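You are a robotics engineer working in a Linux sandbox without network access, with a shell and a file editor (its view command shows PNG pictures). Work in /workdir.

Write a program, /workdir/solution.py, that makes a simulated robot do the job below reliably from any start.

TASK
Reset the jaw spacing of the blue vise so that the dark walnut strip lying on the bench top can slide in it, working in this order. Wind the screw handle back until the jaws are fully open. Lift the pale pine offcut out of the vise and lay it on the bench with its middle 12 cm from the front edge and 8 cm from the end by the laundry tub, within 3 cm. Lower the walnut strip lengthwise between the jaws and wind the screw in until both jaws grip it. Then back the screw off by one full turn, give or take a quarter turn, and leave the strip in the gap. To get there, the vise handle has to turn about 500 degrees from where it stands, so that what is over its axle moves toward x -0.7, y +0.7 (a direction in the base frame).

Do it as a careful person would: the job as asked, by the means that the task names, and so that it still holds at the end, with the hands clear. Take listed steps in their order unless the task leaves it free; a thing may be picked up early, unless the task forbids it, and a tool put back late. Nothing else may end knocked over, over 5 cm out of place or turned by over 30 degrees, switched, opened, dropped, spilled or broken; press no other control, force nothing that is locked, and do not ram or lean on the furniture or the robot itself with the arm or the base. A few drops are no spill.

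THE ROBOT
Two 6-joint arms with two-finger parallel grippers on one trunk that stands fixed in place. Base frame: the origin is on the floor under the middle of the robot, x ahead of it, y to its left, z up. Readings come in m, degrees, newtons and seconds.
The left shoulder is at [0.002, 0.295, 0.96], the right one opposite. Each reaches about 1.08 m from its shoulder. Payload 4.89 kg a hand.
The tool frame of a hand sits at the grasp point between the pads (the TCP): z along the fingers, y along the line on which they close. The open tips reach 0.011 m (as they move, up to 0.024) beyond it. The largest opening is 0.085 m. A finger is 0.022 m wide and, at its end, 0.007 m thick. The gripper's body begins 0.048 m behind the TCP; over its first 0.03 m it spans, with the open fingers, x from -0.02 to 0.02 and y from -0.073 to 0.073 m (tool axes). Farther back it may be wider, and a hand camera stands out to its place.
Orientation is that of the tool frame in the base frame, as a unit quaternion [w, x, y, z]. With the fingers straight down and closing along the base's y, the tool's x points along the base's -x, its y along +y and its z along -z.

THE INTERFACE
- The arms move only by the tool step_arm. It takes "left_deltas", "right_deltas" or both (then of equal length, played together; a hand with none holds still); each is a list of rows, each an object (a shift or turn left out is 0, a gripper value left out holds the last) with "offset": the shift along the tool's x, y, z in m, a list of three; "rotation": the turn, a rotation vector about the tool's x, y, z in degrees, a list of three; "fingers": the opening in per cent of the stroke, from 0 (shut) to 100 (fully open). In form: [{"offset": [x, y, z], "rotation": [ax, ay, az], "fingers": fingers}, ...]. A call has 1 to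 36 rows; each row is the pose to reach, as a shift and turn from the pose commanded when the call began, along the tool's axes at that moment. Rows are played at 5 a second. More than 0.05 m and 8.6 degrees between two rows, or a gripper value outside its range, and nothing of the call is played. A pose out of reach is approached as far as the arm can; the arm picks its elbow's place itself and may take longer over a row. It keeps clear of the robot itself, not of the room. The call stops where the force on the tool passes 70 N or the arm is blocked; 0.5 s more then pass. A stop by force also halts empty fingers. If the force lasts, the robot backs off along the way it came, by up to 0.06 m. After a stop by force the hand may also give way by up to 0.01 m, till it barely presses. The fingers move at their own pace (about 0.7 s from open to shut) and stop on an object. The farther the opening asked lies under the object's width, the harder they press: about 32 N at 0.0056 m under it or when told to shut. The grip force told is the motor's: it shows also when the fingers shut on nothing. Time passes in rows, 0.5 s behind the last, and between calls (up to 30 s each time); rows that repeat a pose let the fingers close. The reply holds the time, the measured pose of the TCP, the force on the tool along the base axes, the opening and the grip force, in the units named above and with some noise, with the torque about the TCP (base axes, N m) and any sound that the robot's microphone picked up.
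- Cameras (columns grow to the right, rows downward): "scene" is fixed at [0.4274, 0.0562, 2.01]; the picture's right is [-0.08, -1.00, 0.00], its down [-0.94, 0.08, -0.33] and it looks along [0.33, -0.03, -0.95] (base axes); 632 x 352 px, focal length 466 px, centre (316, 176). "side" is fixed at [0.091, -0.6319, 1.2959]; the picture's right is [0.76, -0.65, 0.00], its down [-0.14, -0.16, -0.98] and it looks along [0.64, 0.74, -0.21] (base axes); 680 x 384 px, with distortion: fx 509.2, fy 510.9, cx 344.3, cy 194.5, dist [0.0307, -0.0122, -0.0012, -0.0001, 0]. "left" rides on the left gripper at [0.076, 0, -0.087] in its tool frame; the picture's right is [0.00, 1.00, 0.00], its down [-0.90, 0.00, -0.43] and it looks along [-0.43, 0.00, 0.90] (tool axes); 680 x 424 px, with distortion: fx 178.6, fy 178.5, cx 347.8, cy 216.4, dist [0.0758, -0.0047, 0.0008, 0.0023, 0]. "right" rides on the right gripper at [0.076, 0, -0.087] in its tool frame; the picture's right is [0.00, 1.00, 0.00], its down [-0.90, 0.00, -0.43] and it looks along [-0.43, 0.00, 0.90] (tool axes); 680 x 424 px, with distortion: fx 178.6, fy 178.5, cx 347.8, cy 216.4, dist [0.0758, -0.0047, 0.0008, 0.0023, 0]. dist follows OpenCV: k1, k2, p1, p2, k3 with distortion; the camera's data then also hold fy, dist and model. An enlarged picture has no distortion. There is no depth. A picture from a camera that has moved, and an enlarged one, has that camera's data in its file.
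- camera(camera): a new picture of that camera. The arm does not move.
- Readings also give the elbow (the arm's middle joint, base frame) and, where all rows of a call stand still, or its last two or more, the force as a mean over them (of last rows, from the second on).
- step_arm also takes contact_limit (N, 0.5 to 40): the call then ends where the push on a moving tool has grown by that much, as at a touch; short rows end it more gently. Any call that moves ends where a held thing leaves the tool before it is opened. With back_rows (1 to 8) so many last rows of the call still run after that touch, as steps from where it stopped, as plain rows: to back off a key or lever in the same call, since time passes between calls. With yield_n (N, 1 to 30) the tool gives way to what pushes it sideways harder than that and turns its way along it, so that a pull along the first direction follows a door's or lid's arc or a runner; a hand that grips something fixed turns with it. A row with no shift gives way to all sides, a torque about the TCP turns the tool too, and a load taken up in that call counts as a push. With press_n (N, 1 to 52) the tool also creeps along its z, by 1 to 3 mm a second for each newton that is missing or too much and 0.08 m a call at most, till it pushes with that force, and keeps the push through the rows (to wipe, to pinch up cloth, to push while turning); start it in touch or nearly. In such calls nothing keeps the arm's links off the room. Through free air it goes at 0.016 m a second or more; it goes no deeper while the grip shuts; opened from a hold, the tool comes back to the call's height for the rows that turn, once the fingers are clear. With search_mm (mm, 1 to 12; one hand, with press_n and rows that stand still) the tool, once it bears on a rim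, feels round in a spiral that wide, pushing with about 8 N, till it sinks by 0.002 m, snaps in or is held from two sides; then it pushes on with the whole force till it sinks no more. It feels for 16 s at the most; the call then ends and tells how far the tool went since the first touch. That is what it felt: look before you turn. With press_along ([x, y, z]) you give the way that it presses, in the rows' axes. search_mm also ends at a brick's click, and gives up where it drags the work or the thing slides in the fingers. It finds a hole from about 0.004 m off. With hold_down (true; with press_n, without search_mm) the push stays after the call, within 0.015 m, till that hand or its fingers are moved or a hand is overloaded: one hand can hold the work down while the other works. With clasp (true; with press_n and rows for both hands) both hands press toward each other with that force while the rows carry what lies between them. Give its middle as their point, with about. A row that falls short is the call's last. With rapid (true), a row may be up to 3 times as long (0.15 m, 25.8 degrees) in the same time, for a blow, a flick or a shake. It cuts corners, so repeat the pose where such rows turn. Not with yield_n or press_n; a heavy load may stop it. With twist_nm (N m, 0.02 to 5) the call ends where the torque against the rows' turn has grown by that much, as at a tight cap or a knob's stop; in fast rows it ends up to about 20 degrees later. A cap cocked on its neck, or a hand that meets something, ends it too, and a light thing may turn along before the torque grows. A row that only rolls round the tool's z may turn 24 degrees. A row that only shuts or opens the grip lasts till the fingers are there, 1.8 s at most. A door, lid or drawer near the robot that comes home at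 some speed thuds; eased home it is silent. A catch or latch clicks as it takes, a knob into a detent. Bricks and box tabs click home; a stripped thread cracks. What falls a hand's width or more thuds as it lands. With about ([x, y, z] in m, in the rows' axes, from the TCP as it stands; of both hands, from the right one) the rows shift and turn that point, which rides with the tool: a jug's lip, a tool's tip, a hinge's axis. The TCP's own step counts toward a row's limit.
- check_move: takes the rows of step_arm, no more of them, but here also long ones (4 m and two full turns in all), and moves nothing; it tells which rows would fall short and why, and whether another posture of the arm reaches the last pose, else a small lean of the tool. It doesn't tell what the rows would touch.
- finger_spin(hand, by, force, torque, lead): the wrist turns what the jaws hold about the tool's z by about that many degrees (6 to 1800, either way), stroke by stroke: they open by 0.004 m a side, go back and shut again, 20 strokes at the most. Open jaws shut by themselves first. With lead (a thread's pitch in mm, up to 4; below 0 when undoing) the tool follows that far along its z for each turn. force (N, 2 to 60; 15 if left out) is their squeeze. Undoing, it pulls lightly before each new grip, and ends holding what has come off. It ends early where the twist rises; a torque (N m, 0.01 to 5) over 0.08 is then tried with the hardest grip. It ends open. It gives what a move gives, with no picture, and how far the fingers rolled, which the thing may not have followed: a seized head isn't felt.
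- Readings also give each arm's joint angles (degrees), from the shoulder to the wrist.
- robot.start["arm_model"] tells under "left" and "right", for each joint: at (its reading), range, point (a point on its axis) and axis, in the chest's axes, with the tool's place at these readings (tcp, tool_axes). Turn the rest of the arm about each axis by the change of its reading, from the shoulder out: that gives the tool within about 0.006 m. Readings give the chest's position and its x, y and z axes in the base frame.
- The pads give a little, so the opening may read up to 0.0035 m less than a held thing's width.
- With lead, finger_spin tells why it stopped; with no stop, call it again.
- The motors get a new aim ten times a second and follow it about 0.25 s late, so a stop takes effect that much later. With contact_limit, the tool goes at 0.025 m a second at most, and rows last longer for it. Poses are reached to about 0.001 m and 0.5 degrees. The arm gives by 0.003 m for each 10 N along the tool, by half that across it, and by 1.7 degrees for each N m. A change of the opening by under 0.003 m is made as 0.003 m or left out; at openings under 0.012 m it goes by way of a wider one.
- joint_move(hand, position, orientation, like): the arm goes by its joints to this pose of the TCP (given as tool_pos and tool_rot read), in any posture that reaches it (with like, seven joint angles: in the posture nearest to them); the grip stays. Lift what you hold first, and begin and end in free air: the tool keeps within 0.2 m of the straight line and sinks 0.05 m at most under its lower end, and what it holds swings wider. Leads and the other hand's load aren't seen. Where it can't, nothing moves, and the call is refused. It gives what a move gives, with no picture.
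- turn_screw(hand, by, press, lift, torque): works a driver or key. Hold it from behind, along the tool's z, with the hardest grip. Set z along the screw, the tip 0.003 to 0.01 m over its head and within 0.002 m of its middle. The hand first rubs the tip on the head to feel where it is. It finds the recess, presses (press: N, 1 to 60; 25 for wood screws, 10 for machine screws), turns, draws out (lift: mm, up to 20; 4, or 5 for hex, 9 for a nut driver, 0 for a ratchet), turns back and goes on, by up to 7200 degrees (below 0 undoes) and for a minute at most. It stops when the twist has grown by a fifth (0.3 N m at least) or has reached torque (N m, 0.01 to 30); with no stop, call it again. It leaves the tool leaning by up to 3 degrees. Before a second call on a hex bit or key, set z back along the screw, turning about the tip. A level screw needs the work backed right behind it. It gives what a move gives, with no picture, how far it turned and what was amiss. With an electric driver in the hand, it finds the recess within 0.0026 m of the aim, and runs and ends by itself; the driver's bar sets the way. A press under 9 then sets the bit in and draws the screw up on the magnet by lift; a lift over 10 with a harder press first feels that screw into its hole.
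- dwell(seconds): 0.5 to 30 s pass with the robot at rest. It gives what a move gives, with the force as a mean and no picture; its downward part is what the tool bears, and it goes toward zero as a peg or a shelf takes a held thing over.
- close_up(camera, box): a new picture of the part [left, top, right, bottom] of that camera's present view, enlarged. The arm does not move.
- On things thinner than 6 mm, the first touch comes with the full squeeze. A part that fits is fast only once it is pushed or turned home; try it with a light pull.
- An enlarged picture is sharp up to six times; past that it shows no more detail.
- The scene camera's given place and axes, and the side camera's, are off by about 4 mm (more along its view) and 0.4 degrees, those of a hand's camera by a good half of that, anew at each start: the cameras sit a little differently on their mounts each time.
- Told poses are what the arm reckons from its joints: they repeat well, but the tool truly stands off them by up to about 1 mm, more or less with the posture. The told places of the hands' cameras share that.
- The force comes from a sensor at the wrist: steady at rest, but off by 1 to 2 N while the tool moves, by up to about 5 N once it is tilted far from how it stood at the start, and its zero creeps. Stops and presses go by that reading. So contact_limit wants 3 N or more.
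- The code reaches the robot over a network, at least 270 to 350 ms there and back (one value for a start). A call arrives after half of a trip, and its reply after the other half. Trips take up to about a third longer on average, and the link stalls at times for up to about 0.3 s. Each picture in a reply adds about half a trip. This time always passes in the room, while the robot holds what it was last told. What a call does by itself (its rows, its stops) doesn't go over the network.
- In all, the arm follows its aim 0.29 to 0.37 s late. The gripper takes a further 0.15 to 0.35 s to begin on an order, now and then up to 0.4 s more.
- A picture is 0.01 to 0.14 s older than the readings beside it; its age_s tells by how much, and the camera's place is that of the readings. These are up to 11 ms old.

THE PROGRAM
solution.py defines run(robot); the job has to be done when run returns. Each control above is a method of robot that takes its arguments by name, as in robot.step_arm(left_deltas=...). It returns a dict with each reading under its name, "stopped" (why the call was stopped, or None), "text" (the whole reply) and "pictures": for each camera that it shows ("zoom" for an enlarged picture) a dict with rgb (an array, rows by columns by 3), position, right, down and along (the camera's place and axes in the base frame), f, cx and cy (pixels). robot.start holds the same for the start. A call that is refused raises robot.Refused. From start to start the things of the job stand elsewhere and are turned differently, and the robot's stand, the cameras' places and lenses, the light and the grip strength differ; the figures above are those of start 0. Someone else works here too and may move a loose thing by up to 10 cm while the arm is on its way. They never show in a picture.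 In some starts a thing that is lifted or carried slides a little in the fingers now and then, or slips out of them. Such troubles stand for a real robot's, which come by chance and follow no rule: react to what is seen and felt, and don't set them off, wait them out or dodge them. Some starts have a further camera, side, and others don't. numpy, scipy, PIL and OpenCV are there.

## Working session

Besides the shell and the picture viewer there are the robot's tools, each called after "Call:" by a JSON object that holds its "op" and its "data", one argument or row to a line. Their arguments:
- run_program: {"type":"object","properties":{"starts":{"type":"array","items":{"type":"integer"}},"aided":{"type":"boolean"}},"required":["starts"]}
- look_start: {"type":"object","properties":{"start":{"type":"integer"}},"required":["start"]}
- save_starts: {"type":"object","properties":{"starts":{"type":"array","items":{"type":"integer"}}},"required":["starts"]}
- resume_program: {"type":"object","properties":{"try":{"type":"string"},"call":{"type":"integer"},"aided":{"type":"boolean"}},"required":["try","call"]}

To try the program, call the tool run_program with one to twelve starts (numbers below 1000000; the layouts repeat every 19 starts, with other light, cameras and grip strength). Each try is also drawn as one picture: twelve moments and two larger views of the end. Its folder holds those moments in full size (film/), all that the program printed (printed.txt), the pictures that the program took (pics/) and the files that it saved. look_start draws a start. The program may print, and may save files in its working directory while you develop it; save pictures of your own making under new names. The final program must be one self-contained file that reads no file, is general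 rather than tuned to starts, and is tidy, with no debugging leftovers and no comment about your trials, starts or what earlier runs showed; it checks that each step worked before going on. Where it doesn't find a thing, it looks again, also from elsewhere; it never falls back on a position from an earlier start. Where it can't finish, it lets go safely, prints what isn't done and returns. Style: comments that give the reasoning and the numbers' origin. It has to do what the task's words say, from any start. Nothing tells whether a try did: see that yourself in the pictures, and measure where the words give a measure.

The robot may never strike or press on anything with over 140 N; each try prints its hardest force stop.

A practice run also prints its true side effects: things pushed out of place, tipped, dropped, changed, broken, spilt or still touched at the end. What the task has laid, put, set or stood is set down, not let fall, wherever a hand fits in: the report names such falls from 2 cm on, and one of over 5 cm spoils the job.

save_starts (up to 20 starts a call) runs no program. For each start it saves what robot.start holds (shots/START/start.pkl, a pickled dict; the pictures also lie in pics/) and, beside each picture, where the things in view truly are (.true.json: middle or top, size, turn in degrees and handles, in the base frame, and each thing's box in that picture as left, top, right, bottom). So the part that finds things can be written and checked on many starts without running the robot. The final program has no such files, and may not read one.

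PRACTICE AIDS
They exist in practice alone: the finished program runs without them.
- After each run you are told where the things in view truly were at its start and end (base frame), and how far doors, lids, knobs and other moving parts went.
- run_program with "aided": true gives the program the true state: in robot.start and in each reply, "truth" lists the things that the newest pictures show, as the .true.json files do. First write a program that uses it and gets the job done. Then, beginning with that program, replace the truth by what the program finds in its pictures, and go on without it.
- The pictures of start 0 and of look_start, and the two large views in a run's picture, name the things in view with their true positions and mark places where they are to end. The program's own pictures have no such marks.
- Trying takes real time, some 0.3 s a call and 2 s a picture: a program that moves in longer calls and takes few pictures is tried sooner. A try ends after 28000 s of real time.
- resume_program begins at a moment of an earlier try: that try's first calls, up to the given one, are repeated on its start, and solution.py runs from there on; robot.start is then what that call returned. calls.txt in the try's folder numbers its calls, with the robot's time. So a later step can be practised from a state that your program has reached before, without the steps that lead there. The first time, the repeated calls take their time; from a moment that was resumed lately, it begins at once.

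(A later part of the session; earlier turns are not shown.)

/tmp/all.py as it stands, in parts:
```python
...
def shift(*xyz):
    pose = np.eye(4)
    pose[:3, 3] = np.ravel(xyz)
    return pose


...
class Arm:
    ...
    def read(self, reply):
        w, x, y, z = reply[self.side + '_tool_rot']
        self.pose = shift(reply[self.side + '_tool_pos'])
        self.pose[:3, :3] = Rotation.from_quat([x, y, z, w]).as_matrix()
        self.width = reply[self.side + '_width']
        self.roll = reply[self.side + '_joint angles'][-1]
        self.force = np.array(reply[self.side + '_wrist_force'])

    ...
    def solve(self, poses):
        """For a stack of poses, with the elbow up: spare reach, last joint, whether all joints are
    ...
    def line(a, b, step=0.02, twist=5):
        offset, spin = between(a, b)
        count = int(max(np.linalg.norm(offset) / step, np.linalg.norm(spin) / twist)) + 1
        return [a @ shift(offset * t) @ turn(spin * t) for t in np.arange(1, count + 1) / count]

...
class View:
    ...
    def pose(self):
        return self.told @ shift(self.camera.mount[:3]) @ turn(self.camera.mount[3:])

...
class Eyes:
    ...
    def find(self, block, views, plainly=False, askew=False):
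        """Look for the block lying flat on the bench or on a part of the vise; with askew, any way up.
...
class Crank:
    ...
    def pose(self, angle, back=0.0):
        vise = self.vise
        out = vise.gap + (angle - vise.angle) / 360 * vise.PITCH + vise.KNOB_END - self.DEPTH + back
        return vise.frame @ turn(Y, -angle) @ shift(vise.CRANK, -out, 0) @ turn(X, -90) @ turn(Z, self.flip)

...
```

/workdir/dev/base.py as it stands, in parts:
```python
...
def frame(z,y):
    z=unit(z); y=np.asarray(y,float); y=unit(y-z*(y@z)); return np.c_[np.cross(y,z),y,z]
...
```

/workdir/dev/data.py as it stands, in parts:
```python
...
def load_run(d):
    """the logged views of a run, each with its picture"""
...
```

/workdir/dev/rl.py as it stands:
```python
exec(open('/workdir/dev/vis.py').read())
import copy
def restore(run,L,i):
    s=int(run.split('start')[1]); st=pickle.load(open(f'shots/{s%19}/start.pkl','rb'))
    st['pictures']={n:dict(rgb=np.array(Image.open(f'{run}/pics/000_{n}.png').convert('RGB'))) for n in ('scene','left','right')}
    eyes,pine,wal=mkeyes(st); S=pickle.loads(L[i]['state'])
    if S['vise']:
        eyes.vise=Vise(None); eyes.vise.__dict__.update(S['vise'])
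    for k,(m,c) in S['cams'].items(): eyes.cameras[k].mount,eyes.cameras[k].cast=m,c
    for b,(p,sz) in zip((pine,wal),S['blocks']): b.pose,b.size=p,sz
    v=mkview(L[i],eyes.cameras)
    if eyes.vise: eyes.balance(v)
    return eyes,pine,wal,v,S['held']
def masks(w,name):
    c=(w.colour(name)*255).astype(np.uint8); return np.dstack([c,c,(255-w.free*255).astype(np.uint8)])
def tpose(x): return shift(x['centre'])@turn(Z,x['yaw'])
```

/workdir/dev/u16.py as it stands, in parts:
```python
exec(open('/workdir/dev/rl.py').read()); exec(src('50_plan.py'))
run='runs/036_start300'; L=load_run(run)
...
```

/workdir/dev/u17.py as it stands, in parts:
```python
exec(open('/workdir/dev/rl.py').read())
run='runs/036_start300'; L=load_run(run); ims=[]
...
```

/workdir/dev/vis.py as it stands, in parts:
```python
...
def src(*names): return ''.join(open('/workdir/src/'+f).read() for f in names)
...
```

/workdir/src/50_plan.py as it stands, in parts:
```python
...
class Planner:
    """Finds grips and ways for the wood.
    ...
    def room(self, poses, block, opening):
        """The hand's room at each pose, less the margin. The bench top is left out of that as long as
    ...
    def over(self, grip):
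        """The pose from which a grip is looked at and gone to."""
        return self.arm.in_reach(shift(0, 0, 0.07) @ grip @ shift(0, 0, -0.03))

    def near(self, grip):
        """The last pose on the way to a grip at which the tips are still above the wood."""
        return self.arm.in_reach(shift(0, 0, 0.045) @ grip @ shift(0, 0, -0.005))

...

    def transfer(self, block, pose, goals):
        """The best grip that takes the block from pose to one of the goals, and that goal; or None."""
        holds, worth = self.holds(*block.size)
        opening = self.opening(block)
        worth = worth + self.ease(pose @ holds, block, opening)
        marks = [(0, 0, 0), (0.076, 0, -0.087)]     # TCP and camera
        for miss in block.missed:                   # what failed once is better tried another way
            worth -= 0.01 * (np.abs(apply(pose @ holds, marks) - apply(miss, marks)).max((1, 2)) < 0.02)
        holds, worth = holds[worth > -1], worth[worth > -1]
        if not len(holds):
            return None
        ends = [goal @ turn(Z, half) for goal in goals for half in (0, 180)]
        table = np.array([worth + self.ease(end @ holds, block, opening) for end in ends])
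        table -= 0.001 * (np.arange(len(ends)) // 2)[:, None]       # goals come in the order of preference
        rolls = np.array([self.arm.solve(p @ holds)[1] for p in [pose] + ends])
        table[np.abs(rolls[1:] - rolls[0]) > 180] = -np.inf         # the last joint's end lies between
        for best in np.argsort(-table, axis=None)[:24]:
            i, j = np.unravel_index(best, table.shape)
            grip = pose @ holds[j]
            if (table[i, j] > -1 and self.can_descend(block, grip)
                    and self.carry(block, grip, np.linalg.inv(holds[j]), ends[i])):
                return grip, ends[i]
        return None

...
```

Call:
{"op": "run_program", "data": {
  "starts": [300,305,306,307,308,309],
  "aided": true
}}

```text
start 300: the program ran to its end; ended at 430 s after 173 calls; force stops 0; side effects: none; picture: runs/037_start300/film.png
truly, at the start (base frame, m): vise handle middle [0.813, -0.161, 0.96], turned to 499.8 degrees (shut 0.0, open 2820.0); pine offcut middle [0.887, -0.103, 1.03], turned 135.0 degrees; machine bench front top [1.86, -0.969, 0.9], turned 135.0 degrees; walnut offcut middle [1.041, 0.161, 0.919], turned 91.0 degrees
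truly, at the end (base frame, m): vise handle middle [0.817, -0.171, 0.985], turned to 264.6 degrees (shut 0.0, open 2820.0); pine offcut middle [0.825, 0.068, 0.93], turned 75.0 degrees; machine bench front top [1.86, -0.969, 0.9], turned 135.0 degrees; walnut offcut middle [0.874, -0.099, 1.019], turned 135.0 degrees; vise jaws top [0.884, -0.106, 1.0], turned -45.0 degrees
truly, parts that move: vise handle turns from 0 (shut) to 2820 (open) degrees: 499.8 at the start, -0 to 624 on the way, 264.6 at the end; vise jaw slides from 0 (shut) to 47 (open) mm: 8.3 at the start, -0 to 10.4 on the way, 4.4 at the end; second caliper slider slides from 0 (shut) to 130 (open) mm: -0 at the start, -0 to -0 on the way, -0 at the end; air filter fan turns from 0 (shut) to 360 (open) degrees: -0 at the start, -0 to -0 on the way, -0 at the end; third adjustable wrench jaw slides from 0 (shut) to 27 (open) mm: 0 at the start, 0 to 0 on the way, 0 at the end; air filter speed dial turns from 0 (shut) to 120 (open) degrees: -0 at the start, -0 to -0 on the way, -0 at the end
alnut (-0.077 0.277 -0.051 h-44.0 p-0.0) ERR [  1.0   0.0  -1.5] [  0.0  -0.0  -0.0] tilt 0 [[0, -0.051, 0.91]] 0.5s
   [18] find walnut (-0.079 0.276 -0.051 h-43.5 p0.0) ERR [ -0.1  -1.6  -1.5] [  0.0   0.0   0.5] tilt 0 [[0, -0.051, 0.94]] 0.5s
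   stop left stopped in row 7 (left hand): the force on the tool changed by as much as was asked; the commanded pose now lies on the row's line, as far along as the tool got
 draw_in
   [19] find pine (-0.165 0.058 -0.040 h-60.3 p-0.0) ERR [  0.4  -1.1  -1.5] [ -0.0  -0.0  -0.3] tilt 0 [[0, -0.04, 0.75]] 0.6s
   [19] find walnut (-0.092 0.249 -0.051 h-33.9 p-0.0) ERR [  0.2  -0.4  -1.5] [  0.0  -0.0   0.1] tilt 0 [[0, -0.051, 0.88]] 0.5s
   [20] find walnut (-0.092 0.248 -0.051 h-33.6 p0.0) ERR [  0.5  -1.0  -1.5] [ -0.0   0.0   0.4] tilt 0 [[0, -0.051, 0.9]] 0.5s
   [21] find walnut (-0.092 0.248 -0.051 h-33.7 p0.0) ERR [  0.3  -0.8  -1.5] [ -0.0   0.0   0.3] tilt 0 [[0, -0.051, 0.84]] 0.5s
 pick walnut True width 0.0381 grip [-80.0   0.2  10.0] [151.5  -0.3  96.5]
   [22] slip walnut [0. 0.] (-0.117 0.233 0.159 h-33.6 p0.2) ERR [ -0.3   0.4  -1.6] [  0.2   0.2   0.4] tilt 0 [["slip", 0.93, 0.93, 19]] 0.7s
   [23] slip walnut [0. 0.] (-0.011 -0.024 0.145 h0.1 p-0.0) ERR [  0.7  -0.3  -1.2] [ -0.3  -0.0   0.1] tilt 1 [["slip", 0.94, 0.94, 22]] 0.9s
 carry (-0.012 -0.024 0.049 h0.0 p-0.0) 1.7s
 lower True [  0.1   0.8   0.1] [  0.2  -0.9   0.3]
 put True
   [24] find pine False [[0, -0.04, 0.69], [0, 0.06, 0.0], [0, 0.065, 0.0], [0, 0.11, 0.0], [90, -0.051, 0.61], [90, 0.049, 0.0], [90, 0.054, 0.0], [90, 0.099, 0.0]] 1.5s
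   [24] find walnut (-0.012 -0.025 0.049 h0.6 p-0.0) ERR [ -0.9  -0.7  -1.5] [ -0.0  -0.0   0.6] tilt 0 [[0, 0.049, 0.84]] 0.4s
== clamp
 take True width 0.0166 force [-2.4  0.2 -1.7]
   stop right stopped in row 4 (right hand): the force on the tool changed by as much as was asked; the commanded pose now lies on the row's line, as far along as the tool got
   blocked? True -264.5
 wind blocked uvz 0.7000 0.5726 0.9685 h 0.01 gap 38.5 ang -264.5
== back_off
 take True width 0.0166 force [-4.1  2.4 -2.4]
 wind there uvz 0.7000 0.5726 0.9685 h 0.01 gap 44.5 ang 95.1
 knob True 95.1
== review
== stand_down
   [28] find pine (-0.164 0.058 -0.040 h-59.9 p0.0) ERR [  1.1  -0.4  -1.5] [  0.0   0.0   0.1] tilt 0 [[0, -0.04, 0.97]] 0.5s
   [28] find walnut (-0.012 -0.025 0.049 h0.3 p0.0) ERR [  0.1   0.0  -1.5] [  0.0   0.0   0.3] tilt 0 [[0, 0.049, 0.92]] 0.4s
== stand_down
peak MB 187.9 cpu 29.498199173

start 305: the program ran to its end; ended at 403 s after 158 calls; force stops 0; side effects: none; picture: runs/037_start305/film.png
truly, at the start (base frame, m): vise handle middle [0.813, -0.161, 0.96], turned to 499.8 degrees (shut 0.0, open 2820.0); pine offcut middle [0.887, -0.103, 1.03], turned 135.0 degrees; walnut offcut middle [1.059, 0.185, 0.919], turned 10.0 degrees
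truly, at the end (base frame, m): vise handle middle [0.817, -0.171, 0.985], turned to 264.8 degrees (shut 0.0, open 2820.0); pine offcut middle [0.828, 0.075, 0.93], turned 75.0 degrees; walnut offcut middle [0.883, -0.108, 1.019], turned -45.0 degrees; vise jaws top [0.884, -0.106, 1.0], turned -45.0 degrees
truly, parts that move: vise handle turns from 0 (shut) to 2820 (open) degrees: 499.8 at the start, -0 to 624 on the way, 264.8 at the end; vise jaw slides from 0 (shut) to 47 (open) mm: 8.3 at the start, -0 to 10.4 on the way, 4.4 at the end; second caliper slider slides from 0 (shut) to 130 (open) mm: -0 at the start, -0 to -0 on the way, -0 at the end; third adjustable wrench jaw slides from 0 (shut) to 27 (open) mm: 0 at the start, 0 to 0 on the way, 0 at the end; air filter fan turns from 0 (shut) to 360 (open) degrees: -0 at the start, -0 to -0 on the way, -0 at the end
054, 0.0], [90, 0.099, 0.0]] 1.2s
   [13] find walnut (-0.081 0.306 -0.051 h55.1 p0.0) ERR [ -0.7  -0.8  -1.4] [  0.0   0.0   0.2] tilt 0 [[0, -0.051, 0.91]] 0.5s
   [14] find pine (-0.167 0.066 -0.040 h-59.9 p0.0) ERR [  0.4   0.1  -1.4] [  0.0   0.0   0.2] tilt 0 [[0, -0.04, 0.94]] 0.6s
   [14] find walnut (-0.081 0.308 -0.051 h54.8 p-0.0) ERR [  1.4   0.1  -1.4] [  0.0  -0.0  -0.1] tilt 0 [[0, -0.051, 0.91]] 0.4s
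== seat_walnut
   [15] find pine False [[0, -0.04, 0.64], [0, 0.06, 0.0], [0, 0.065, 0.0], [0, 0.11, 0.0], [90, -0.051, 0.47], [90, 0.049, 0.0], [90, 0.054, 0.0], [90, 0.099, 0.0]] 1.6s
   [15] find walnut (-0.081 0.306 -0.051 h55.0 p0.0) ERR [ -1.0  -0.9  -1.4] [  0.0   0.0   0.1] tilt 0 [[0, -0.051, 0.9]] 0.5s
   [16] find walnut (-0.081 0.307 -0.051 h54.9 p0.0) ERR [ -0.3  -0.2  -1.4] [  0.0   0.0  -0.0] tilt 0 [[0, -0.051, 0.91]] 0.5s
   [17] find walnut (-0.081 0.307 -0.051 h54.8 p-0.0) ERR [  0.3  -0.4  -1.4] [  0.0  -0.0  -0.1] tilt 0 [[0, -0.051, 0.89]] 0.5s
 pick walnut True width 0.0381 grip [-86.0  -0.7  10.0] [ -0.4 160.0   0.0]
   [18] slip walnut [0. 0.] (-0.125 0.281 0.143 h54.7 p0.2) ERR [ -0.9  -0.3  -1.2] [  0.0   0.2  -0.2] tilt 0 [["slip", 0.69, 0.69, 10]] 0.5s
   [19] slip walnut [0. 0.] (0.000 -0.024 0.144 h0.4 p-0.1) ERR [ -0.5  -0.7  -2.2] [  0.0  -0.1   0.5] tilt 0 [["slip", 0.84, 0.84, 12]] 0.6s
 carry (-0.000 -0.025 0.049 h-0.0 p-0.0) 1.2s
 lower True [  0.4   0.2   0.1] [  0.0  -0.6  -0.1]
 put True
   [20] find pine (-0.167 0.066 -0.040 h-60.0 p-0.0) ERR [  0.5  -0.2  -1.4] [  0.0  -0.0   0.1] tilt 0 [[0, -0.04, 0.72]] 0.6s
   [20] find walnut (0.002 -0.025 0.049 h0.8 p-0.0) ERR [  0.8  -0.6  -1.4] [ -0.0  -0.0   0.9] tilt 0 [[0, 0.049, 0.77]] 0.4s
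== clamp
 take True width 0.0167 force [-0.2  0.3 -0.5]
   stop right stopped in row 4 (right hand): the force on the tool changed by as much as was asked; the commanded pose now lies on the row's line, as far along as the tool got
   blocked? True -263.9
 wind blocked uvz 0.6998 0.5727 0.9686 h 0.08 gap 38.7 ang -263.9
== back_off
 take True width 0.0163 force [0.1 1.  0. ]
 wind there uvz 0.6998 0.5727 0.9686 h 0.08 gap 44.7 ang 95.1
 knob True 95.1
== review
== stand_down
   [24] find pine (-0.168 0.066 -0.040 h-60.1 p0.0) ERR [  0.3  -0.4  -1.4] [  0.0   0.0  -0.0] tilt 0 [[0, -0.04, 0.95]] 0.6s
   [24] find walnut (0.002 -0.025 0.049 h-0.6 p-0.0) ERR [  0.7  -0.2  -1.4] [  0.0  -0.0  -0.5] tilt 0 [[0, 0.049, 0.94]] 0.4s
== stand_down
peak MB 187.616 cpu 20.273271648

start 306: the program ran to its end; ended at 379 s after 155 calls; force stops 0; side effects: none; picture: runs/037_start306/film.png
truly, at the start (base frame, m): vise handle middle [0.813, -0.161, 0.96], turned to 499.8 degrees (shut 0.0, open 2820.0); pine offcut middle [0.887, -0.103, 1.03], turned 135.0 degrees; machine bench front top [1.86, -0.969, 0.9], turned 135.0 degrees; walnut offcut middle [1.027, 0.104, 0.919], turned 135.0 degrees
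truly, at the end (base frame, m): vise handle middle [0.817, -0.171, 0.985], turned to 264.6 degrees (shut 0.0, open 2820.0); pine offcut middle [0.828, 0.076, 0.93], turned 75.0 degrees; machine bench front top [1.86, -0.969, 0.9], turned 135.0 degrees; walnut offcut middle [0.883, -0.107, 1.019], turned 135.0 degrees; vise jaws top [0.884, -0.106, 1.0], turned -45.0 degrees
truly, parts that move: vise handle turns from 0 (shut) to 2820 (open) degrees: 499.8 at the start, -0 to 623.7 on the way, 264.6 at the end; vise jaw slides from 0 (shut) to 47 (open) mm: 8.3 at the start, -0 to 10.4 on the way, 4.4 at the end; third adjustable wrench jaw slides from 0 (shut) to 27 (open) mm: 0 at the start, 0 to 0 on the way, 0 at the end; second caliper slider slides from 0 (shut) to 130 (open) mm: -0 at the start, -0 to -0 on the way, -0 at the end; air filter fan turns from 0 (shut) to 360 (open) degrees: -0 at the start, -0 to -0 on the way, -0 at the end
 (left hand): the force on the tool changed by as much as was asked; the commanded pose now lies on the row's line, as far along as the tool got
 lower True [ -0.1   0.1   0.9] [ -0.0  -0.5   0.1]
 put True
   [13] find pine (-0.168 0.066 -0.040 h-60.2 p-0.0) ERR [ -0.2  -0.2  -0.5] [ -0.0  -0.0  -0.1] tilt 0 [[0, -0.04, 0.78]] 0.5s
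   [13] find walnut (-0.047 0.227 -0.051 h0.2 p-0.0) ERR [ -0.1   0.7  -0.5] [  0.0  -0.0   0.3] tilt 0 [[0, -0.051, 0.93]] 0.4s
== seat_walnut
   [14] find pine (-0.168 0.066 -0.040 h-60.2 p-0.0) ERR [  0.1  -0.2  -0.5] [ -0.0  -0.0  -0.1] tilt 0 [[0, -0.04, 0.71]] 0.5s
   [14] find walnut (-0.047 0.227 -0.051 h0.0 p-0.0) ERR [ -0.2   0.4  -0.5] [  0.0  -0.0   0.1] tilt 0 [[0, -0.051, 0.92]] 0.4s
   [15] find walnut (-0.047 0.226 -0.051 h0.0 p0.0) ERR [ -0.0   0.3  -0.5] [ -0.0   0.0   0.1] tilt 0 [[0, -0.051, 0.93]] 0.4s
   [16] find walnut (-0.047 0.227 -0.051 h-0.0 p-0.0) ERR [  0.2   0.5  -0.5] [  0.0  -0.0   0.1] tilt 0 [[0, -0.051, 0.88]] 0.4s
 pick walnut True width 0.0380 grip [-86.0  -0.0  10.0] [-177.1  -0.4 -31.2]
   [17] slip walnut [0. 0.] (-0.095 0.199 0.159 h-0.3 p0.1) ERR [ -0.6  -0.3   0.2] [ -0.1   0.1  -0.2] tilt 0 [["slip", 0.8, 0.8, 27]] 1.1s
   [18] slip walnut [0. 0.] (0.001 -0.024 0.144 h0.3 p-0.2) ERR [ -0.7  -0.1  -0.6] [ -0.1  -0.2  -0.5] tilt 0 [["slip", 0.97, 0.97, 16]] 1.1s
 carry (0.000 -0.024 0.049 h0.0 p-0.0) 2.3s
 lower True [  0.2  -0.0   0.3] [  0.0  -0.6  -0.2]
 put True
   [19] find pine (-0.168 0.066 -0.040 h-60.2 p-0.0) ERR [ -0.2  -0.0  -0.5] [  0.0  -0.0  -0.1] tilt 0 [[0, -0.04, 0.73]] 0.6s
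   [19] find walnut (0.001 -0.024 0.049 h0.6 p0.0) ERR [  0.6   0.6  -0.5] [ -0.0   0.0   0.8] tilt 0 [[0, 0.049, 0.88]] 0.5s
== clamp
 take True width 0.0167 force [ 0.3 -1.2  1. ]
   stop right stopped in row 4 (right hand): the force on the tool changed by as much as was asked; the commanded pose now lies on the row's line, as far along as the tool got
   blocked? True -264.0
 wind blocked uvz 0.6998 0.5737 0.9695 h 0.11 gap 38.5 ang -264.0
== back_off
 take True width 0.0163 force [ 1.  -1.1  1. ]
 wind there uvz 0.6998 0.5737 0.9695 h 0.11 gap 44.5 ang 95.0
 knob True 95.0
== review
== stand_down
   [23] find pine (-0.168 0.066 -0.040 h-59.8 p0.0) ERR [  0.2  -0.3  -0.5] [ -0.0   0.0   0.3] tilt 0 [[0, -0.04, 0.94]] 0.6s
   [23] find walnut (-0.000 -0.025 0.049 h-0.2 p-0.0) ERR [ -0.4  -0.1  -0.5] [  0.0  -0.0  -0.1] tilt 0 [[0, 0.049, 0.9]] 0.4s
== stand_down
peak MB 187.464 cpu 18.568266647

start 307: the program ran to its end; ended at 383 s after 156 calls; force stops 0; side effects: none; picture: runs/037_start307/film.png
truly, at the start (base frame, m): vise handle middle [0.813, -0.161, 0.96], turned to 499.8 degrees (shut 0.0, open 2820.0); pine offcut middle [0.887, -0.103, 1.03], turned 135.0 degrees; walnut offcut middle [1.054, 0.197, 0.919], turned -26.0 degrees
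truly, at the end (base frame, m): vise handle middle [0.817, -0.171, 0.985], turned to 265.0 degrees (shut 0.0, open 2820.0); pine offcut middle [0.827, 0.077, 0.93], turned 75.0 degrees; walnut offcut middle [0.874, -0.099, 1.019], turned -45.0 degrees; vise jaws top [0.884, -0.106, 1.0], turned -45.0 degrees
truly, parts that move: vise handle turns from 0 (shut) to 2820 (open) degrees: 499.8 at the start, -0 to 624.6 on the way, 265 at the end; vise jaw slides from 0 (shut) to 47 (open) mm: 8.3 at the start, -0 to 10.4 on the way, 4.4 at the end; second caliper slider slides from 0 (shut) to 130 (open) mm: -0 at the start, -0 to -0 on the way, -0 at the end; air filter fan turns from 0 (shut) to 360 (open) degrees: -0 at the start, -0 to -0 on the way, -0 at the end; third adjustable wrench jaw slides from 0 (shut) to 27 (open) mm: 0 at the start, 0 to 0 on the way, 0 at the end
nd): the force on the tool changed by as much as was asked; the commanded pose now lies on the row's line, as far along as the tool got
 lower True [  0.3   0.5   0.5] [  0.1  -0.4  -0.0]
 put True
   [13] find pine (-0.169 0.066 -0.040 h-60.6 p-0.0) ERR [  0.4   0.5  -0.7] [ -0.0  -0.0  -0.5] tilt 0 [[0, -0.04, 0.89]] 0.5s
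   [13] find walnut (-0.093 0.312 -0.051 h19.1 p-0.0) ERR [  0.1   0.1  -0.7] [  0.0  -0.0   0.2] tilt 0 [[0, -0.051, 0.93]] 0.4s
== seat_walnut
   [14] find pine (-0.169 0.066 -0.040 h-60.6 p-0.0) ERR [  0.6   0.6  -0.7] [ -0.0  -0.0  -0.5] tilt 0 [[0, -0.04, 0.9]] 0.6s
   [14] find walnut (-0.093 0.312 -0.051 h19.3 p-0.0) ERR [  0.3  -0.1  -0.7] [  0.0  -0.0   0.5] tilt 0 [[0, -0.051, 0.94]] 0.4s
   [15] find walnut (-0.093 0.310 -0.051 h19.0 p-0.0) ERR [ -0.4  -1.1  -0.7] [  0.0  -0.0   0.1] tilt 0 [[0, -0.051, 0.85]] 0.5s
   [16] find walnut (-0.093 0.311 -0.051 h18.9 p-0.0) ERR [ -0.4  -0.8  -0.7] [  0.0  -0.0   0.0] tilt 0 [[0, -0.051, 0.73]] 0.5s
 pick walnut True width 0.0380 grip [-72.0  -0.6  10.0] [-177.1  -0.8 -31.2]
   [17] slip walnut [0. 0.] (-0.137 0.281 0.158 h18.8 p0.3) ERR [  1.3  -0.2  -0.6] [ -0.0   0.3  -0.0] tilt 0 [["slip", 0.81, 0.81, 27]] 1.0s
   [18] slip walnut [0. 0.] (-0.011 -0.024 0.144 h0.2 p0.1) ERR [  0.6   0.9  -0.7] [  0.0   0.1   0.4] tilt 0 [["slip", 0.97, 0.97, 24]] 1.0s
 carry (-0.012 -0.024 0.049 h-0.0 p-0.0) 2.1s
 lower True [  0.3   0.5  -0.2] [ -0.0  -0.5   0.4]
 put True
   [19] find pine (-0.169 0.066 -0.040 h-60.7 p-0.0) ERR [  0.8   0.7  -0.7] [ -0.0  -0.0  -0.5] tilt 0 [[0, -0.04, 0.93]] 0.6s
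   [19] find walnut (-0.011 -0.024 0.049 h-0.6 p0.0) ERR [  0.7  -0.5  -0.7] [ -0.0   0.0  -0.5] tilt 0 [[0, 0.049, 0.76]] 0.5s
== clamp
 take True width 0.0169 force [ 0.  -1.3  2.2]
   stop right stopped in row 4 (right hand): the force on the tool changed by as much as was asked; the commanded pose now lies on the row's line, as far along as the tool got
   blocked? True -264.4
 wind blocked uvz 0.7001 0.5732 0.9693 h 0.13 gap 38.6 ang -264.4
== back_off
 take True width 0.0164 force [-1.1 -1.5  1.4]
 wind there uvz 0.7001 0.5732 0.9693 h 0.13 gap 44.6 ang 94.9
 knob True 94.9
== review
== stand_down
   [23] find pine (-0.169 0.067 -0.040 h-60.8 p-0.0) ERR [ -0.4   1.2  -0.7] [  0.0  -0.0  -0.7] tilt 0 [[0, -0.04, 0.92]] 0.6s
   [23] find walnut (-0.011 -0.025 0.049 h0.2 p0.0) ERR [  0.8   0.4  -0.7] [  0.0   0.0   0.4] tilt 0 [[0, 0.049, 0.88]] 0.4s
== stand_down
peak MB 187.628 cpu 17.991559563

start 308: the program ran to its end; ended at 438 s after 173 calls; force stops 0; side effects: none; picture: runs/037_start308/film.png
truly, at the start (base frame, m): vise handle middle [0.813, -0.161, 0.96], turned to 499.8 degrees (shut 0.0, open 2820.0); pine offcut middle [0.887, -0.103, 1.03], turned 135.0 degrees; walnut offcut middle [1.084, 0.166, 0.919], turned -113.0 degrees
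truly, at the end (base frame, m): vise handle middle [0.817, -0.171, 0.985], turned to 264.3 degrees (shut 0.0, open 2820.0); pine offcut middle [0.827, 0.077, 0.93], turned 75.0 degrees; walnut offcut middle [0.877, -0.101, 1.019], turned 135.0 degrees; vise jaws top [0.884, -0.106, 1.0], turned -45.0 degrees
truly, parts that move: vise handle turns from 0 (shut) to 2820 (open) degrees: 499.8 at the start, -0 to 623.6 on the way, 264.3 at the end; vise jaw slides from 0 (shut) to 47 (open) mm: 8.3 at the start, -0 to 10.4 on the way, 4.4 at the end; third adjustable wrench jaw slides from 0 (shut) to 27 (open) mm: 0 at the start, 0 to 0 on the way, 0 at the end; second caliper slider slides from 0 (shut) to 130 (open) mm: -0 at the start, -0 to -0 on the way, -0 at the end; air filter fan turns from 0 (shut) to 360 (open) degrees: -0 at the start, -0 to -0 on the way, -0 at the end; air filter speed dial turns from 0 (shut) to 120 (open) degrees: -0 at the start, -0 to -0 on the way, -0 at the end
4, 0.88]] 0.5s
   [16] find walnut (-0.048 0.312 -0.051 h-68.4 p-0.0) ERR [ -1.4   0.6  -0.2] [  0.0  -0.0  -0.4] tilt 0 [[0, -0.051, 0.93]] 0.4s
   [17] find walnut (-0.049 0.311 -0.051 h-68.8 p0.0) ERR [ -0.4  -1.3  -0.2] [ -0.0   0.0  -0.7] tilt 0 [[0, -0.051, 0.92]] 0.5s
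   stop left stopped in row 8 (left hand): the force on the tool changed by as much as was asked; the commanded pose now lies on the row's line, as far along as the tool got
 draw_in
   [18] find pine (-0.170 0.065 -0.040 h-60.3 p-0.0) ERR [ -0.1  -0.6  -0.2] [ -0.0  -0.0  -0.2] tilt 0 [[0, -0.04, 0.94]] 0.6s
   [18] find walnut (-0.108 0.280 -0.051 h-92.1 p-0.0) ERR [ -0.9  -0.3  -0.2] [ -0.0  -0.0  -0.1] tilt 0 [[0, -0.051, 0.95]] 0.5s
   [19] find walnut (-0.108 0.281 -0.051 h-91.5 p0.0) ERR [ -1.7  -0.1  -0.2] [  0.0   0.0   0.5] tilt 0 [[0, -0.051, 0.95]] 0.5s
   [20] find walnut (-0.108 0.281 -0.051 h-91.4 p0.0) ERR [ -1.7   0.1  -0.2] [ -0.0   0.0   0.6] tilt 0 [[0, -0.051, 0.92]] 0.4s
 pick walnut True width 0.0380 grip [ 80.0  -1.3  10.0] [-173.8   1.1  46.6]
   [21] slip walnut [0. 0.] (-0.167 0.250 0.143 h-91.5 p-0.5) ERR [ -0.2  -0.5  -0.2] [  0.0  -0.5   0.6] tilt 0 [["slip", 0.95, 0.95, 14]] 0.6s
   [22] slip walnut [0. 0.] (-0.008 -0.024 0.143 h-179.9 p-0.2) ERR [ -0.3  -0.6   0.1] [ -0.1  -0.2   0.1] tilt 0 [["slip", 0.77, 0.77, 22]] 0.8s
 carry (-0.008 -0.025 0.049 h180.0 p-0.0) 1.5s
 lower True [ -0.3  -0.1   0.0] [ -0.1   1.0  -0.1]
 put True
   [23] find pine (-0.170 0.065 -0.040 h-60.2 p-0.0) ERR [ -0.1  -0.5  -0.2] [ -0.0  -0.0  -0.2] tilt 0 [[0, -0.04, 0.89]] 0.5s
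   [23] find walnut (-0.008 -0.025 0.049 h179.5 p-0.0) ERR [ -0.2   0.3  -0.2] [  0.0  -0.0  -0.5] tilt 0 [[0, 0.049, 0.77]] 0.4s
== clamp
 take True width 0.0167 force [-0.1  7.2 -2.2]
   stop right stopped in row 4 (right hand): the force on the tool changed by as much as was asked; the commanded pose now lies on the row's line, as far along as the tool got
   blocked? True -263.7
 wind blocked uvz 0.6995 0.5737 0.9698 h 0.05 gap 39.0 ang -263.7
== back_off
 take True width 0.0163 force [-2.7  7.1  0.6]
 wind there uvz 0.6995 0.5737 0.9698 h 0.05 gap 45.0 ang 95.8
 knob True 95.8
== review
== stand_down
   [27] find pine (-0.169 0.067 -0.040 h-60.3 p0.0) ERR [ -1.0   0.5  -0.2] [  0.0   0.0  -0.3] tilt 0 [[0, -0.04, 0.95]] 0.6s
   [27] find walnut (-0.008 -0.026 0.049 h178.9 p0.0) ERR [ -0.1   0.7  -0.2] [ -0.0   0.0  -1.0] tilt 0 [[0, 0.049, 0.91]] 0.4s
== stand_down
peak MB 184.324 cpu 22.511664222

start 309: the program ran to its end; ended at 702 s after 240 calls; force stops 0; side effects: none; picture: runs/037_start309/film.png
truly, at the start (base frame, m): vise handle middle [0.813, -0.161, 0.96], turned to 499.8 degrees (shut 0.0, open 2820.0); pine offcut middle [0.887, -0.103, 1.03], turned 135.0 degrees; machine bench front top [1.86, -0.969, 0.9], turned 135.0 degrees; walnut offcut middle [1.034, 0.209, 0.919], turned -129.0 degrees
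truly, at the end (base frame, m): vise handle middle [0.817, -0.171, 0.985], turned to 264.4 degrees (shut 0.0, open 2820.0); pine offcut middle [0.828, 0.077, 0.93], turned 75.0 degrees; machine bench front top [1.86, -0.969, 0.9], turned 135.0 degrees; walnut offcut middle [0.883, -0.107, 1.019], turned 135.0 degrees; vise jaws top [0.884, -0.106, 1.0], turned -45.0 degrees
truly, parts that move: vise handle turns from 0 (shut) to 2820 (open) degrees: 499.8 at the start, -0 to 623.8 on the way, 264.4 at the end; vise jaw slides from 0 (shut) to 47 (open) mm: 8.3 at the start, -0 to 10.4 on the way, 4.4 at the end; second caliper slider slides from 0 (shut) to 130 (open) mm: -0 at the start, -0 to -0 on the way, -0 at the end; third adjustable wrench jaw slides from 0 (shut) to 27 (open) mm: 0 at the start, 0 to 0 on the way, 0 at the end; air filter fan turns from 0 (shut) to 360 (open) degrees: -0 at the start, -0 to -0 on the way, -0 at the end
ip walnut [0. 0.] (-0.116 0.307 0.004 h-99.6 p0.2) ERR [ -1.1  -0.7  -0.2] [  0.1   0.2  -0.3] tilt 0 [["slip", 0.9, 0.9, 21]] 0.8s
 carry (-0.116 0.307 -0.051 h-99.8 p-0.0) 1.8s
   stop left stopped in row 12 (left hand): the force on the tool changed by as much as was asked; the commanded pose now lies on the row's line, as far along as the tool got
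 lower True [ -0.2   0.2   0.2] [  0.0   0.2   0.1]
 put True
   [44] find pine (-0.170 0.067 -0.040 h-60.0 p-0.0) ERR [ -0.7  -1.4  -0.6] [ -0.0  -0.0   0.2] tilt 0 [[0, -0.04, 0.73]] 0.5s
   [44] find walnut (-0.117 0.306 -0.051 h-99.5 p-0.0) ERR [ -0.0  -1.4  -0.6] [ -0.0  -0.0  -0.2] tilt 0 [[0, -0.051, 0.94]] 0.4s
   [45] find walnut (-0.116 0.308 -0.051 h-99.5 p-0.0) ERR [ -1.8  -0.7  -0.6] [ -0.0  -0.0  -0.3] tilt 0 [[0, -0.051, 0.93]] 0.4s
   [46] find walnut (-0.117 0.307 -0.051 h-99.4 p0.0) ERR [ -1.4  -1.1  -0.6] [ -0.0   0.0  -0.2] tilt 0 [[0, -0.051, 0.88]] 0.4s
 pick walnut True width 0.0380 grip [ 86.0  -0.5  10.0] [176.9   0.2 -31.2]
   [47] slip walnut [0. 0.] (-0.177 0.273 0.144 h-99.5 p-0.1) ERR [  0.4  -0.2  -0.7] [  0.3  -0.1   0.8] tilt 0 [["slip", 0.96, 0.96, 10]] 0.4s
   [48] slip walnut [0. 0.] (-0.000 -0.025 0.144 h-179.8 p0.0) ERR [ -0.3  -0.0   0.1] [ -0.4   0.0   0.4] tilt 1 [["slip", 0.85, 0.85, 12]] 0.5s
 carry (-0.000 -0.024 0.049 h180.0 p-0.0) 1.0s
 lower True [ -0.5   0.3   0.3] [  0.2   0.8  -0.2]
 put True
   [49] find pine False [[0, -0.04, 0.68], [0, 0.06, 0.0], [0, 0.065, 0.0], [0, 0.11, 0.0], [90, -0.051, 0.47], [90, 0.049, 0.0], [90, 0.054, 0.0], [90, 0.099, 0.0]] 1.1s
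   [49] find walnut (-0.001 -0.024 0.049 h-179.9 p-0.0) ERR [  1.1  -0.6  -0.6] [  0.0  -0.0   0.4] tilt 0 [[0, 0.049, 0.88]] 0.4s
== clamp
 take True width 0.0168 force [-3.2  2.1 -7.8]
   stop right stopped in row 4 (right hand): the force on the tool changed by as much as was asked; the commanded pose now lies on the row's line, as far along as the tool got
   blocked? True -264.0
 wind blocked uvz 0.6993 0.5738 0.9694 h 0.26 gap 38.5 ang -264.0
== back_off
 take True width 0.0168 force [-2.6  2.9 -7.1]
 wind there uvz 0.6993 0.5738 0.9694 h 0.26 gap 44.5 ang 95.2
 knob True 95.2
== review
== stand_down
   [53] find pine (-0.168 0.067 -0.040 h-60.1 p0.0) ERR [ -0.3   0.4  -0.6] [  0.0   0.0   0.1] tilt 0 [[0, -0.04, 0.96]] 0.5s
   [53] find walnut (0.000 -0.025 0.049 h179.9 p-0.0) ERR [  0.3  -0.2  -0.6] [ -0.0  -0.0   0.2] tilt 0 [[0, 0.049, 0.92]] 0.4s
== stand_down
peak MB 184.212 cpu 86.837837711
```

```bash
cd /workdir; sed -n '/== lay_pine/,/== seat/p' runs/037_start300/printed.txt | cut -c1-190; echo ------; sed -n '/== lay_pine/,/== clamp/p' runs/037_start309/printed.txt | cut -c1-170 | grep -v "find pine"
```

```text
== lay_pine
   [8] find pine (-0.000 -0.028 0.060 h-0.2 p0.0) ERR [ -0.2  -1.0  -1.5] [ -0.0   0.0  -0.2] tilt 0 [[0, 0.06, 0.89]] 0.5s
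   [8] find walnut (-0.077 0.277 -0.051 h-44.3 p-0.0) ERR [  0.5  -0.1  -1.5] [  0.0  -0.0  -0.3] tilt 0 [[0, -0.051, 0.87]] 0.5s
   [9] find pine (0.001 -0.028 0.060 h-0.2 p-0.0) ERR [  0.5  -1.1  -1.5] [ -0.0  -0.0  -0.2] tilt 0 [[0, 0.06, 0.92]] 0.5s
   [10] find pine (0.000 -0.027 0.060 h-0.2 p0.0) ERR [  0.3  -0.6  -1.5] [ -0.0   0.0  -0.1] tilt 0 [[0, 0.06, 0.85]] 0.5s
 pick pine True width 0.0381 grip [-90.0  -2.4   8.0] [178.4  -0.4  23.5]
   [11] slip pine [0. 5.] (-0.016 -0.028 0.151 h-0.1 p5.6) ERR [ -1.0  -0.0  -0.7] [ -0.0   5.6  -0.1] tilt 6 [["slip", 0.61, 0.91, 21]] 1.4s
   [12] slip pine [ 0. 24.] (-0.169 0.069 -0.002 h-59.5 p18.4) ERR [ -4.7   0.4   1.2] [  0.4  18.4   0.5] tilt 20 [["slip", 0.03, 0.82, 42]] 1.9s
   [13] slip pine [ 0. 44.] (-0.172 0.071 -0.004 h-60.0 p20.1) ERR [ -9.1   0.4  -1.7] [  0.1  20.1  -0.0] tilt 20 [["slip", 0.0, 0.78, 54]] 2.5s
   [14] slip pine None (-0.181 0.086 0.086 h-60.0 p-44.3) ERR [-31.5   0.4  87.1] [ -0.0 -44.3   0.0] tilt 21 [["slip", 0.0, 0.37, 64]] 2.6s
 carry (-0.169 0.065 -0.040 h-60.0 p-0.0) 9.0s
   stop left stopped in row 16 (left hand): the force on the tool changed by as much as was asked; the commanded pose now lies on the row's line, as far along as the tool got
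 lower True [ -0.7   0.1  -3.5] [ -0.1   0.2  -0.0]
 put True
   [15] find pine False [[0, -0.04, 0.69], [0, 0.06, 0.0], [0, 0.065, 0.0], [0, 0.11, 0.0], [90, -0.051, 0.38], [90, 0.049, 0.0], [90, 0.054, 0.0], [90, 0.099, 0.0]] 1.1s
   [15] find walnut (-0.077 0.275 -0.051 h-43.7 p-0.0) ERR [  2.0  -0.8  -1.5] [  0.0  -0.0   0.3] tilt 0 [[0, -0.051, 0.89]] 0.4s
   [16] find pine (-0.165 0.058 -0.040 h-60.1 p0.0) ERR [  0.7  -0.4  -1.5] [  0.0   0.0  -0.0] tilt 0 [[0, -0.04, 0.96]] 0.7s
   [16] find walnut (-0.077 0.278 -0.051 h-43.7 p-0.0) ERR [  0.2   1.3  -1.5] [ -0.0  -0.0   0.3] tilt 0 [[0, -0.051, 0.87]] 0.5s
== seat_walnut
------
== lay_pine
   [8] find walnut (-0.117 0.306 -0.051 h-84.2 p-0.0) ERR [ -0.1  -2.6  -0.6] [ -0.0  -0.0   0.0] tilt 0 [[0, -0.051, 0.94]] 0.5s
 pick pine True width 0.0380 grip [-90.0  -1.5   8.0] [178.3  -1.6  23.5]
   [11] slip pine [0. 0.] (-0.019 -0.029 0.159 h0.3 p0.0) ERR [ -1.4   0.6   1.6] [  0.1   0.0   0.6] tilt 1 [["slip", 0.97, 0.97, 14]] 1.1s
   [12] slip pine [0. 0.] (-0.167 0.068 0.025 h-59.9 p-0.1) ERR [ -1.6  -0.0   2.3] [  0.0  -0.1   0.3] tilt 2 [["slip", 0.92, 0.92, 10]] 0.9s
 carry (-0.169 0.068 -0.040 h-60.0 p-0.0) 2.3s
   stop left stopped in row 14 (left hand): the force on the tool changed by as much as was asked; the commanded pose now lies on the row's line, as far along as the tool
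 lower True [  0.3   0.7   1.6] [  0.1  -0.7   0.2]
 put True
   [13] find walnut (-0.118 0.306 -0.051 h-84.1 p-0.0) ERR [ -0.4  -3.1  -0.6] [ -0.0  -0.0   0.2] tilt 0 [[0, -0.051, 0.91]] 0.5s
   [14] find walnut (-0.116 0.309 -0.051 h-84.1 p-0.0) ERR [ -3.5  -1.5  -0.6] [  0.0  -0.0   0.1] tilt 0 [[0, -0.051, 0.89]] 0.5s
== seat_walnut
   [15] find walnut (-0.117 0.306 -0.051 h-84.1 p-0.0) ERR [ -0.6  -2.8  -0.6] [ -0.0  -0.0   0.1] tilt 0 [[0, -0.051, 0.92]] 0.4s
   [16] find walnut (-0.116 0.305 -0.051 h-84.5 p-0.0) ERR [  0.4  -1.0  -0.6] [  0.0  -0.0  -0.2] tilt 0 [[0, -0.051, 0.9]] 0.5s
 pick walnut False width 0.0624 grip [ 86.0  -1.4  10.0] [  0.4 -135.0   0.2]
   [17] find walnut (-0.117 0.306 -0.051 h-84.2 p-0.0) ERR [ -0.6  -2.5  -0.6] [ -0.0  -0.0   0.1] tilt 0 [[0, -0.051, 0.94]] 0.5s
   [18] find walnut (-0.116 0.309 -0.051 h-84.1 p-0.0) ERR [ -3.5  -1.3  -0.6] [  0.0  -0.0   0.1] tilt 0 [[0, -0.051, 0.85]] 0.5s
   [19] find walnut (-0.116 0.306 -0.051 h-84.3 p-0.0) ERR [ -0.5  -1.7  -0.6] [ -0.0  -0.0  -0.0] tilt 0 [[0, -0.051, 0.92]] 0.5s
   [20] find walnut False [[0, -0.051, 0.26], [0, 0.049, 0.0], [0, 0.054, 0.0], [0, 0.099, 0.0]] 1.2s
   [21] find walnut (-0.115 0.307 -0.051 h-84.5 p-0.0) ERR [ -1.7  -0.0  -0.6] [  0.0  -0.0  -0.2] tilt 0 [[0, -0.051, 0.9]] 0.5s
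   [21] find walnut (-0.116 0.307 -0.051 h-84.7 p-0.0) ERR [ -1.4  -1.6  -0.6] [  0.0  -0.0  -0.5] tilt 0 [[0, -0.051, 0.88], [0, 0.049, 0.0], [0, 0.054, 0.0], [0, 0.099,
   [22] find walnut (-0.116 0.305 -0.051 h-84.5 p-0.0) ERR [  0.1  -1.2  -0.6] [  0.0  -0.0  -0.3] tilt 0 [[0, -0.051, 0.93]] 0.4s
 pick walnut False width 0.0624 grip [ 86.0  -0.8  10.0] [ -0.3 -135.0  -0.1]
   [23] find walnut (-0.116 0.306 -0.051 h-83.9 p-0.0) ERR [ -1.0  -1.3  -0.6] [  0.0  -0.0   0.4] tilt 0 [[0, -0.051, 0.9]] 0.4s
   [24] find walnut (-0.116 0.309 -0.051 h-84.2 p-0.0) ERR [ -3.6  -1.3  -0.6] [  0.0  -0.0   0.1] tilt 0 [[0, -0.051, 0.85]] 0.5s
   [25] find walnut (-0.116 0.306 -0.051 h-83.9 p-0.0) ERR [ -0.9  -1.6  -0.6] [ -0.0  -0.0   0.4] tilt 0 [[0, -0.051, 0.93]] 0.4s
   [26] find walnut False [[0, -0.051, 0.0], [0, 0.049, 0.0], [0, 0.054, 0.0], [0, 0.099, 0.0]] 1.1s
   [27] find walnut (-0.115 0.307 -0.051 h-84.5 p-0.0) ERR [ -1.7  -0.0  -0.6] [  0.0  -0.0  -0.2] tilt 0 [[0, -0.051, 0.9]] 0.4s
   [27] find walnut (-0.116 0.307 -0.051 h-84.7 p-0.0) ERR [ -1.2  -1.6  -0.6] [  0.0  -0.0  -0.5] tilt 0 [[0, -0.051, 0.88], [0, 0.049, 0.0], [0, 0.054, 0.0], [0, 0.099,
   [28] find walnut (-0.115 0.305 -0.051 h-84.5 p-0.0) ERR [  0.5  -0.9  -0.6] [ -0.0  -0.0  -0.3] tilt 0 [[0, -0.051, 0.94]] 0.4s
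 pick walnut False width 0.0624 grip [ 86.0  -1.0  10.0] [ -0.2 -135.0  -0.1]
   [29] find walnut (-0.117 0.306 -0.051 h-84.1 p-0.0) ERR [ -0.6  -2.3  -0.6] [ -0.0  -0.0   0.1] tilt 0 [[0, -0.051, 0.92]] 0.4s
   [30] find walnut (-0.116 0.309 -0.051 h-84.1 p-0.0) ERR [ -4.0  -1.2  -0.6] [  0.0  -0.0   0.1] tilt 0 [[0, -0.051, 0.86]] 0.5s
   [31] find walnut (-0.116 0.306 -0.051 h-84.2 p-0.0) ERR [ -0.5  -1.4  -0.6] [ -0.0  -0.0   0.1] tilt 0 [[0, -0.051, 0.91]] 0.4s
   [32] find walnut False [[0, -0.051, 0.0], [0, 0.049, 0.0], [0, 0.054, 0.0], [0, 0.099, 0.0]] 1.0s
   [33] find walnut (-0.115 0.307 -0.051 h-84.5 p-0.0) ERR [ -1.8   0.0  -0.6] [  0.0  -0.0  -0.2] tilt 0 [[0, -0.051, 0.9]] 0.4s
   [33] find walnut (-0.116 0.307 -0.051 h-84.8 p-0.0) ERR [ -1.4  -1.6  -0.6] [  0.0  -0.0  -0.6] tilt 0 [[0, -0.051, 0.89], [0, 0.049, 0.0], [0, 0.054, 0.0], [0, 0.099,
   [34] find walnut (-0.115 0.305 -0.051 h-84.4 p-0.0) ERR [  0.5  -0.8  -0.6] [  0.0  -0.0  -0.2] tilt 0 [[0, -0.051, 0.95]] 0.4s
 pick walnut False width 0.0624 grip [ 80.0  -1.3  10.0] [ -0.5 -135.0  -0.2]
   [35] find walnut (-0.117 0.306 -0.051 h-84.0 p-0.0) ERR [ -0.8  -2.2  -0.6] [ -0.0  -0.0   0.3] tilt 0 [[0, -0.051, 0.92]] 0.4s
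   [36] find walnut (-0.116 0.309 -0.051 h-84.1 p-0.0) ERR [ -3.6  -1.2  -0.6] [  0.0  -0.0   0.1] tilt 0 [[0, -0.051, 0.89]] 0.4s
   [37] find walnut (-0.116 0.306 -0.051 h-84.2 p-0.0) ERR [ -0.3  -1.6  -0.6] [ -0.0  -0.0   0.1] tilt 0 [[0, -0.051, 0.93]] 0.4s
   [38] find walnut False [[0, -0.051, 0.0], [0, 0.049, 0.0], [0, 0.054, 0.0], [0, 0.099, 0.0]] 0.7s
   [39] find walnut (-0.115 0.307 -0.051 h-84.5 p-0.0) ERR [ -1.8  -0.0  -0.6] [  0.0  -0.0  -0.2] tilt 0 [[0, -0.051, 0.91]] 0.5s
   [39] find walnut (-0.116 0.307 -0.051 h-84.8 p-0.0) ERR [ -1.3  -1.6  -0.6] [  0.0  -0.0  -0.5] tilt 0 [[0, -0.051, 0.9], [0, 0.049, 0.0], [0, 0.054, 0.0], [0, 0.099, 
   [40] find walnut (-0.116 0.305 -0.051 h-84.7 p-0.0) ERR [  0.2  -1.0  -0.6] [  0.0  -0.0  -0.4] tilt 0 [[0, -0.051, 0.94]] 0.4s
   [41] find walnut (-0.115 0.305 -0.051 h-84.1 p-0.0) ERR [  0.5  -0.6  -0.6] [ -0.0  -0.0   0.2] tilt 0 [[0, -0.051, 0.95]] 0.4s
 pick walnut True width 0.0380 grip [ 86.0  -0.9  10.0] [ -0.5 -135.0  -0.1]
   [42] slip walnut [0. 0.] (-0.136 0.296 0.019 h-84.5 p-0.0) ERR [ -1.2  -0.3  -0.6] [ -0.3  -0.0  -0.3] tilt 0 [["slip", 0.92, 0.92, 22]] 0.9s
   [43] slip walnut [0. 0.] (-0.116 0.307 0.004 h-99.6 p0.2) ERR [ -1.1  -0.7  -0.2] [  0.1   0.2  -0.3] tilt 0 [["slip", 0.9, 0.9, 21]] 0.8s
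 carry (-0.116 0.307 -0.051 h-99.8 p-0.0) 1.8s
   stop left stopped in row 12 (left hand): the force on the tool changed by as much as was asked; the commanded pose now lies on the row's line, as far along as the tool
 lower True [ -0.2   0.2   0.2] [  0.0   0.2   0.1]
 put True
   [44] find walnut (-0.117 0.306 -0.051 h-99.5 p-0.0) ERR [ -0.0  -1.4  -0.6] [ -0.0  -0.0  -0.2] tilt 0 [[0, -0.051, 0.94]] 0.4s
   [45] find walnut (-0.116 0.308 -0.051 h-99.5 p-0.0) ERR [ -1.8  -0.7  -0.6] [ -0.0  -0.0  -0.3] tilt 0 [[0, -0.051, 0.93]] 0.4s
   [46] find walnut (-0.117 0.307 -0.051 h-99.4 p0.0) ERR [ -1.4  -1.1  -0.6] [ -0.0   0.0  -0.2] tilt 0 [[0, -0.051, 0.88]] 0.4s
 pick walnut True width 0.0380 grip [ 86.0  -0.5  10.0] [176.9   0.2 -31.2]
   [47] slip walnut [0. 0.] (-0.177 0.273 0.144 h-99.5 p-0.1) ERR [  0.4  -0.2  -0.7] [  0.3  -0.1   0.8] tilt 0 [["slip", 0.96, 0.96, 10]] 0.4s
   [48] slip walnut [0. 0.] (-0.000 -0.025 0.144 h-179.8 p0.0) ERR [ -0.3  -0.0   0.1] [ -0.4   0.0   0.4] tilt 1 [["slip", 0.85, 0.85, 12]] 0.5s
 carry (-0.000 -0.024 0.049 h180.0 p-0.0) 1.0s
 lower True [ -0.5   0.3   0.3] [  0.2   0.8  -0.2]
 put True
   [49] find walnut (-0.001 -0.024 0.049 h-179.9 p-0.0) ERR [  1.1  -0.6  -0.6] [  0.0  -0.0   0.4] tilt 0 [[0, 0.049, 0.88]] 0.4s
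== clamp
```

```bash
cd /workdir && cat > dev/u18.py <<'EOF'
exec(open('/workdir/dev/rl.py').read()); exec(src('50_plan.py'))
run='runs/037_start309'; L=load_run(run)
eyes,pine,wal,v,held=restore(run,L,16); vise=eyes.vise; arm=eyes.arms['left']
pls=[Planner(arm,vise,[pine,wal],m) for m in (0.003,0,-0.002)]
G=[vise.frame@shift(dx,-vise.gap/2,vise.FLOOR+wal.size[2]/2) for dx in(0,-0.004,-0.008,-0.012)]
for name in('transfer','relay','drag'):
    for p in pls[:2]:
        a=getattr(p,name)(wal,wal.pose,G); print(name,p.margin,bool(a))
        if a and name=='relay':
            g=a[0]; before=wal.pose
            for change in (np.eye(4),None):
                if change is None: eyes.find(wal,[v]); change=wal.pose@np.linalg.inv(before)
                gg=change@g; pl=pls[2]
                way=np.array([pl.over(gg)]+arm.line(pl.over(gg),pl.near(gg))+arm.line(pl.near(gg),gg,0.008))
                sp,roll,fits,_=arm.solve(way); print(sp,roll,fits,pl.room(way,wal,0.062),sep='\n')
            wal.pose=before
EOF
python dev/u18.py
```

```text
transfer 0.003 False
transfer 0 False
relay 0.003 False
relay 0 True
[0.0163 0.0166 0.0165 0.0162 0.015  0.0137 0.0124 0.0109 0.0095 0.0079 0.0063]
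[-116.3436 -116.8045 -117.2599 -117.7099 -117.7544 -117.7985 -117.8424 -117.886  -117.9294 -117.9725 -118.0153]
[ True  True  True  True  True  True  True  True  True  True  True]
[0.0483 0.0406 0.0324 0.0283 0.0261 0.0251 0.0252 0.0258 0.0266 0.0209 0.0139]
[0.0163 0.0166 0.0166 0.0162 0.0149 0.0136 0.0122 0.0108 0.0093 0.0077 0.006 ]
[-116.6529 -117.1117 -117.5652 -118.0132 -118.0575 -118.1016 -118.1453 -118.1888 -118.232  -118.2749 -118.3176]
[ True  True  True  True  True  True  True  True  True  True  True]
[0.0474 0.0397 0.0312 0.0269 0.0246 0.0235 0.0237 0.0243 0.025  0.0206 0.0136]
drag 0.003 True
drag 0 True
```

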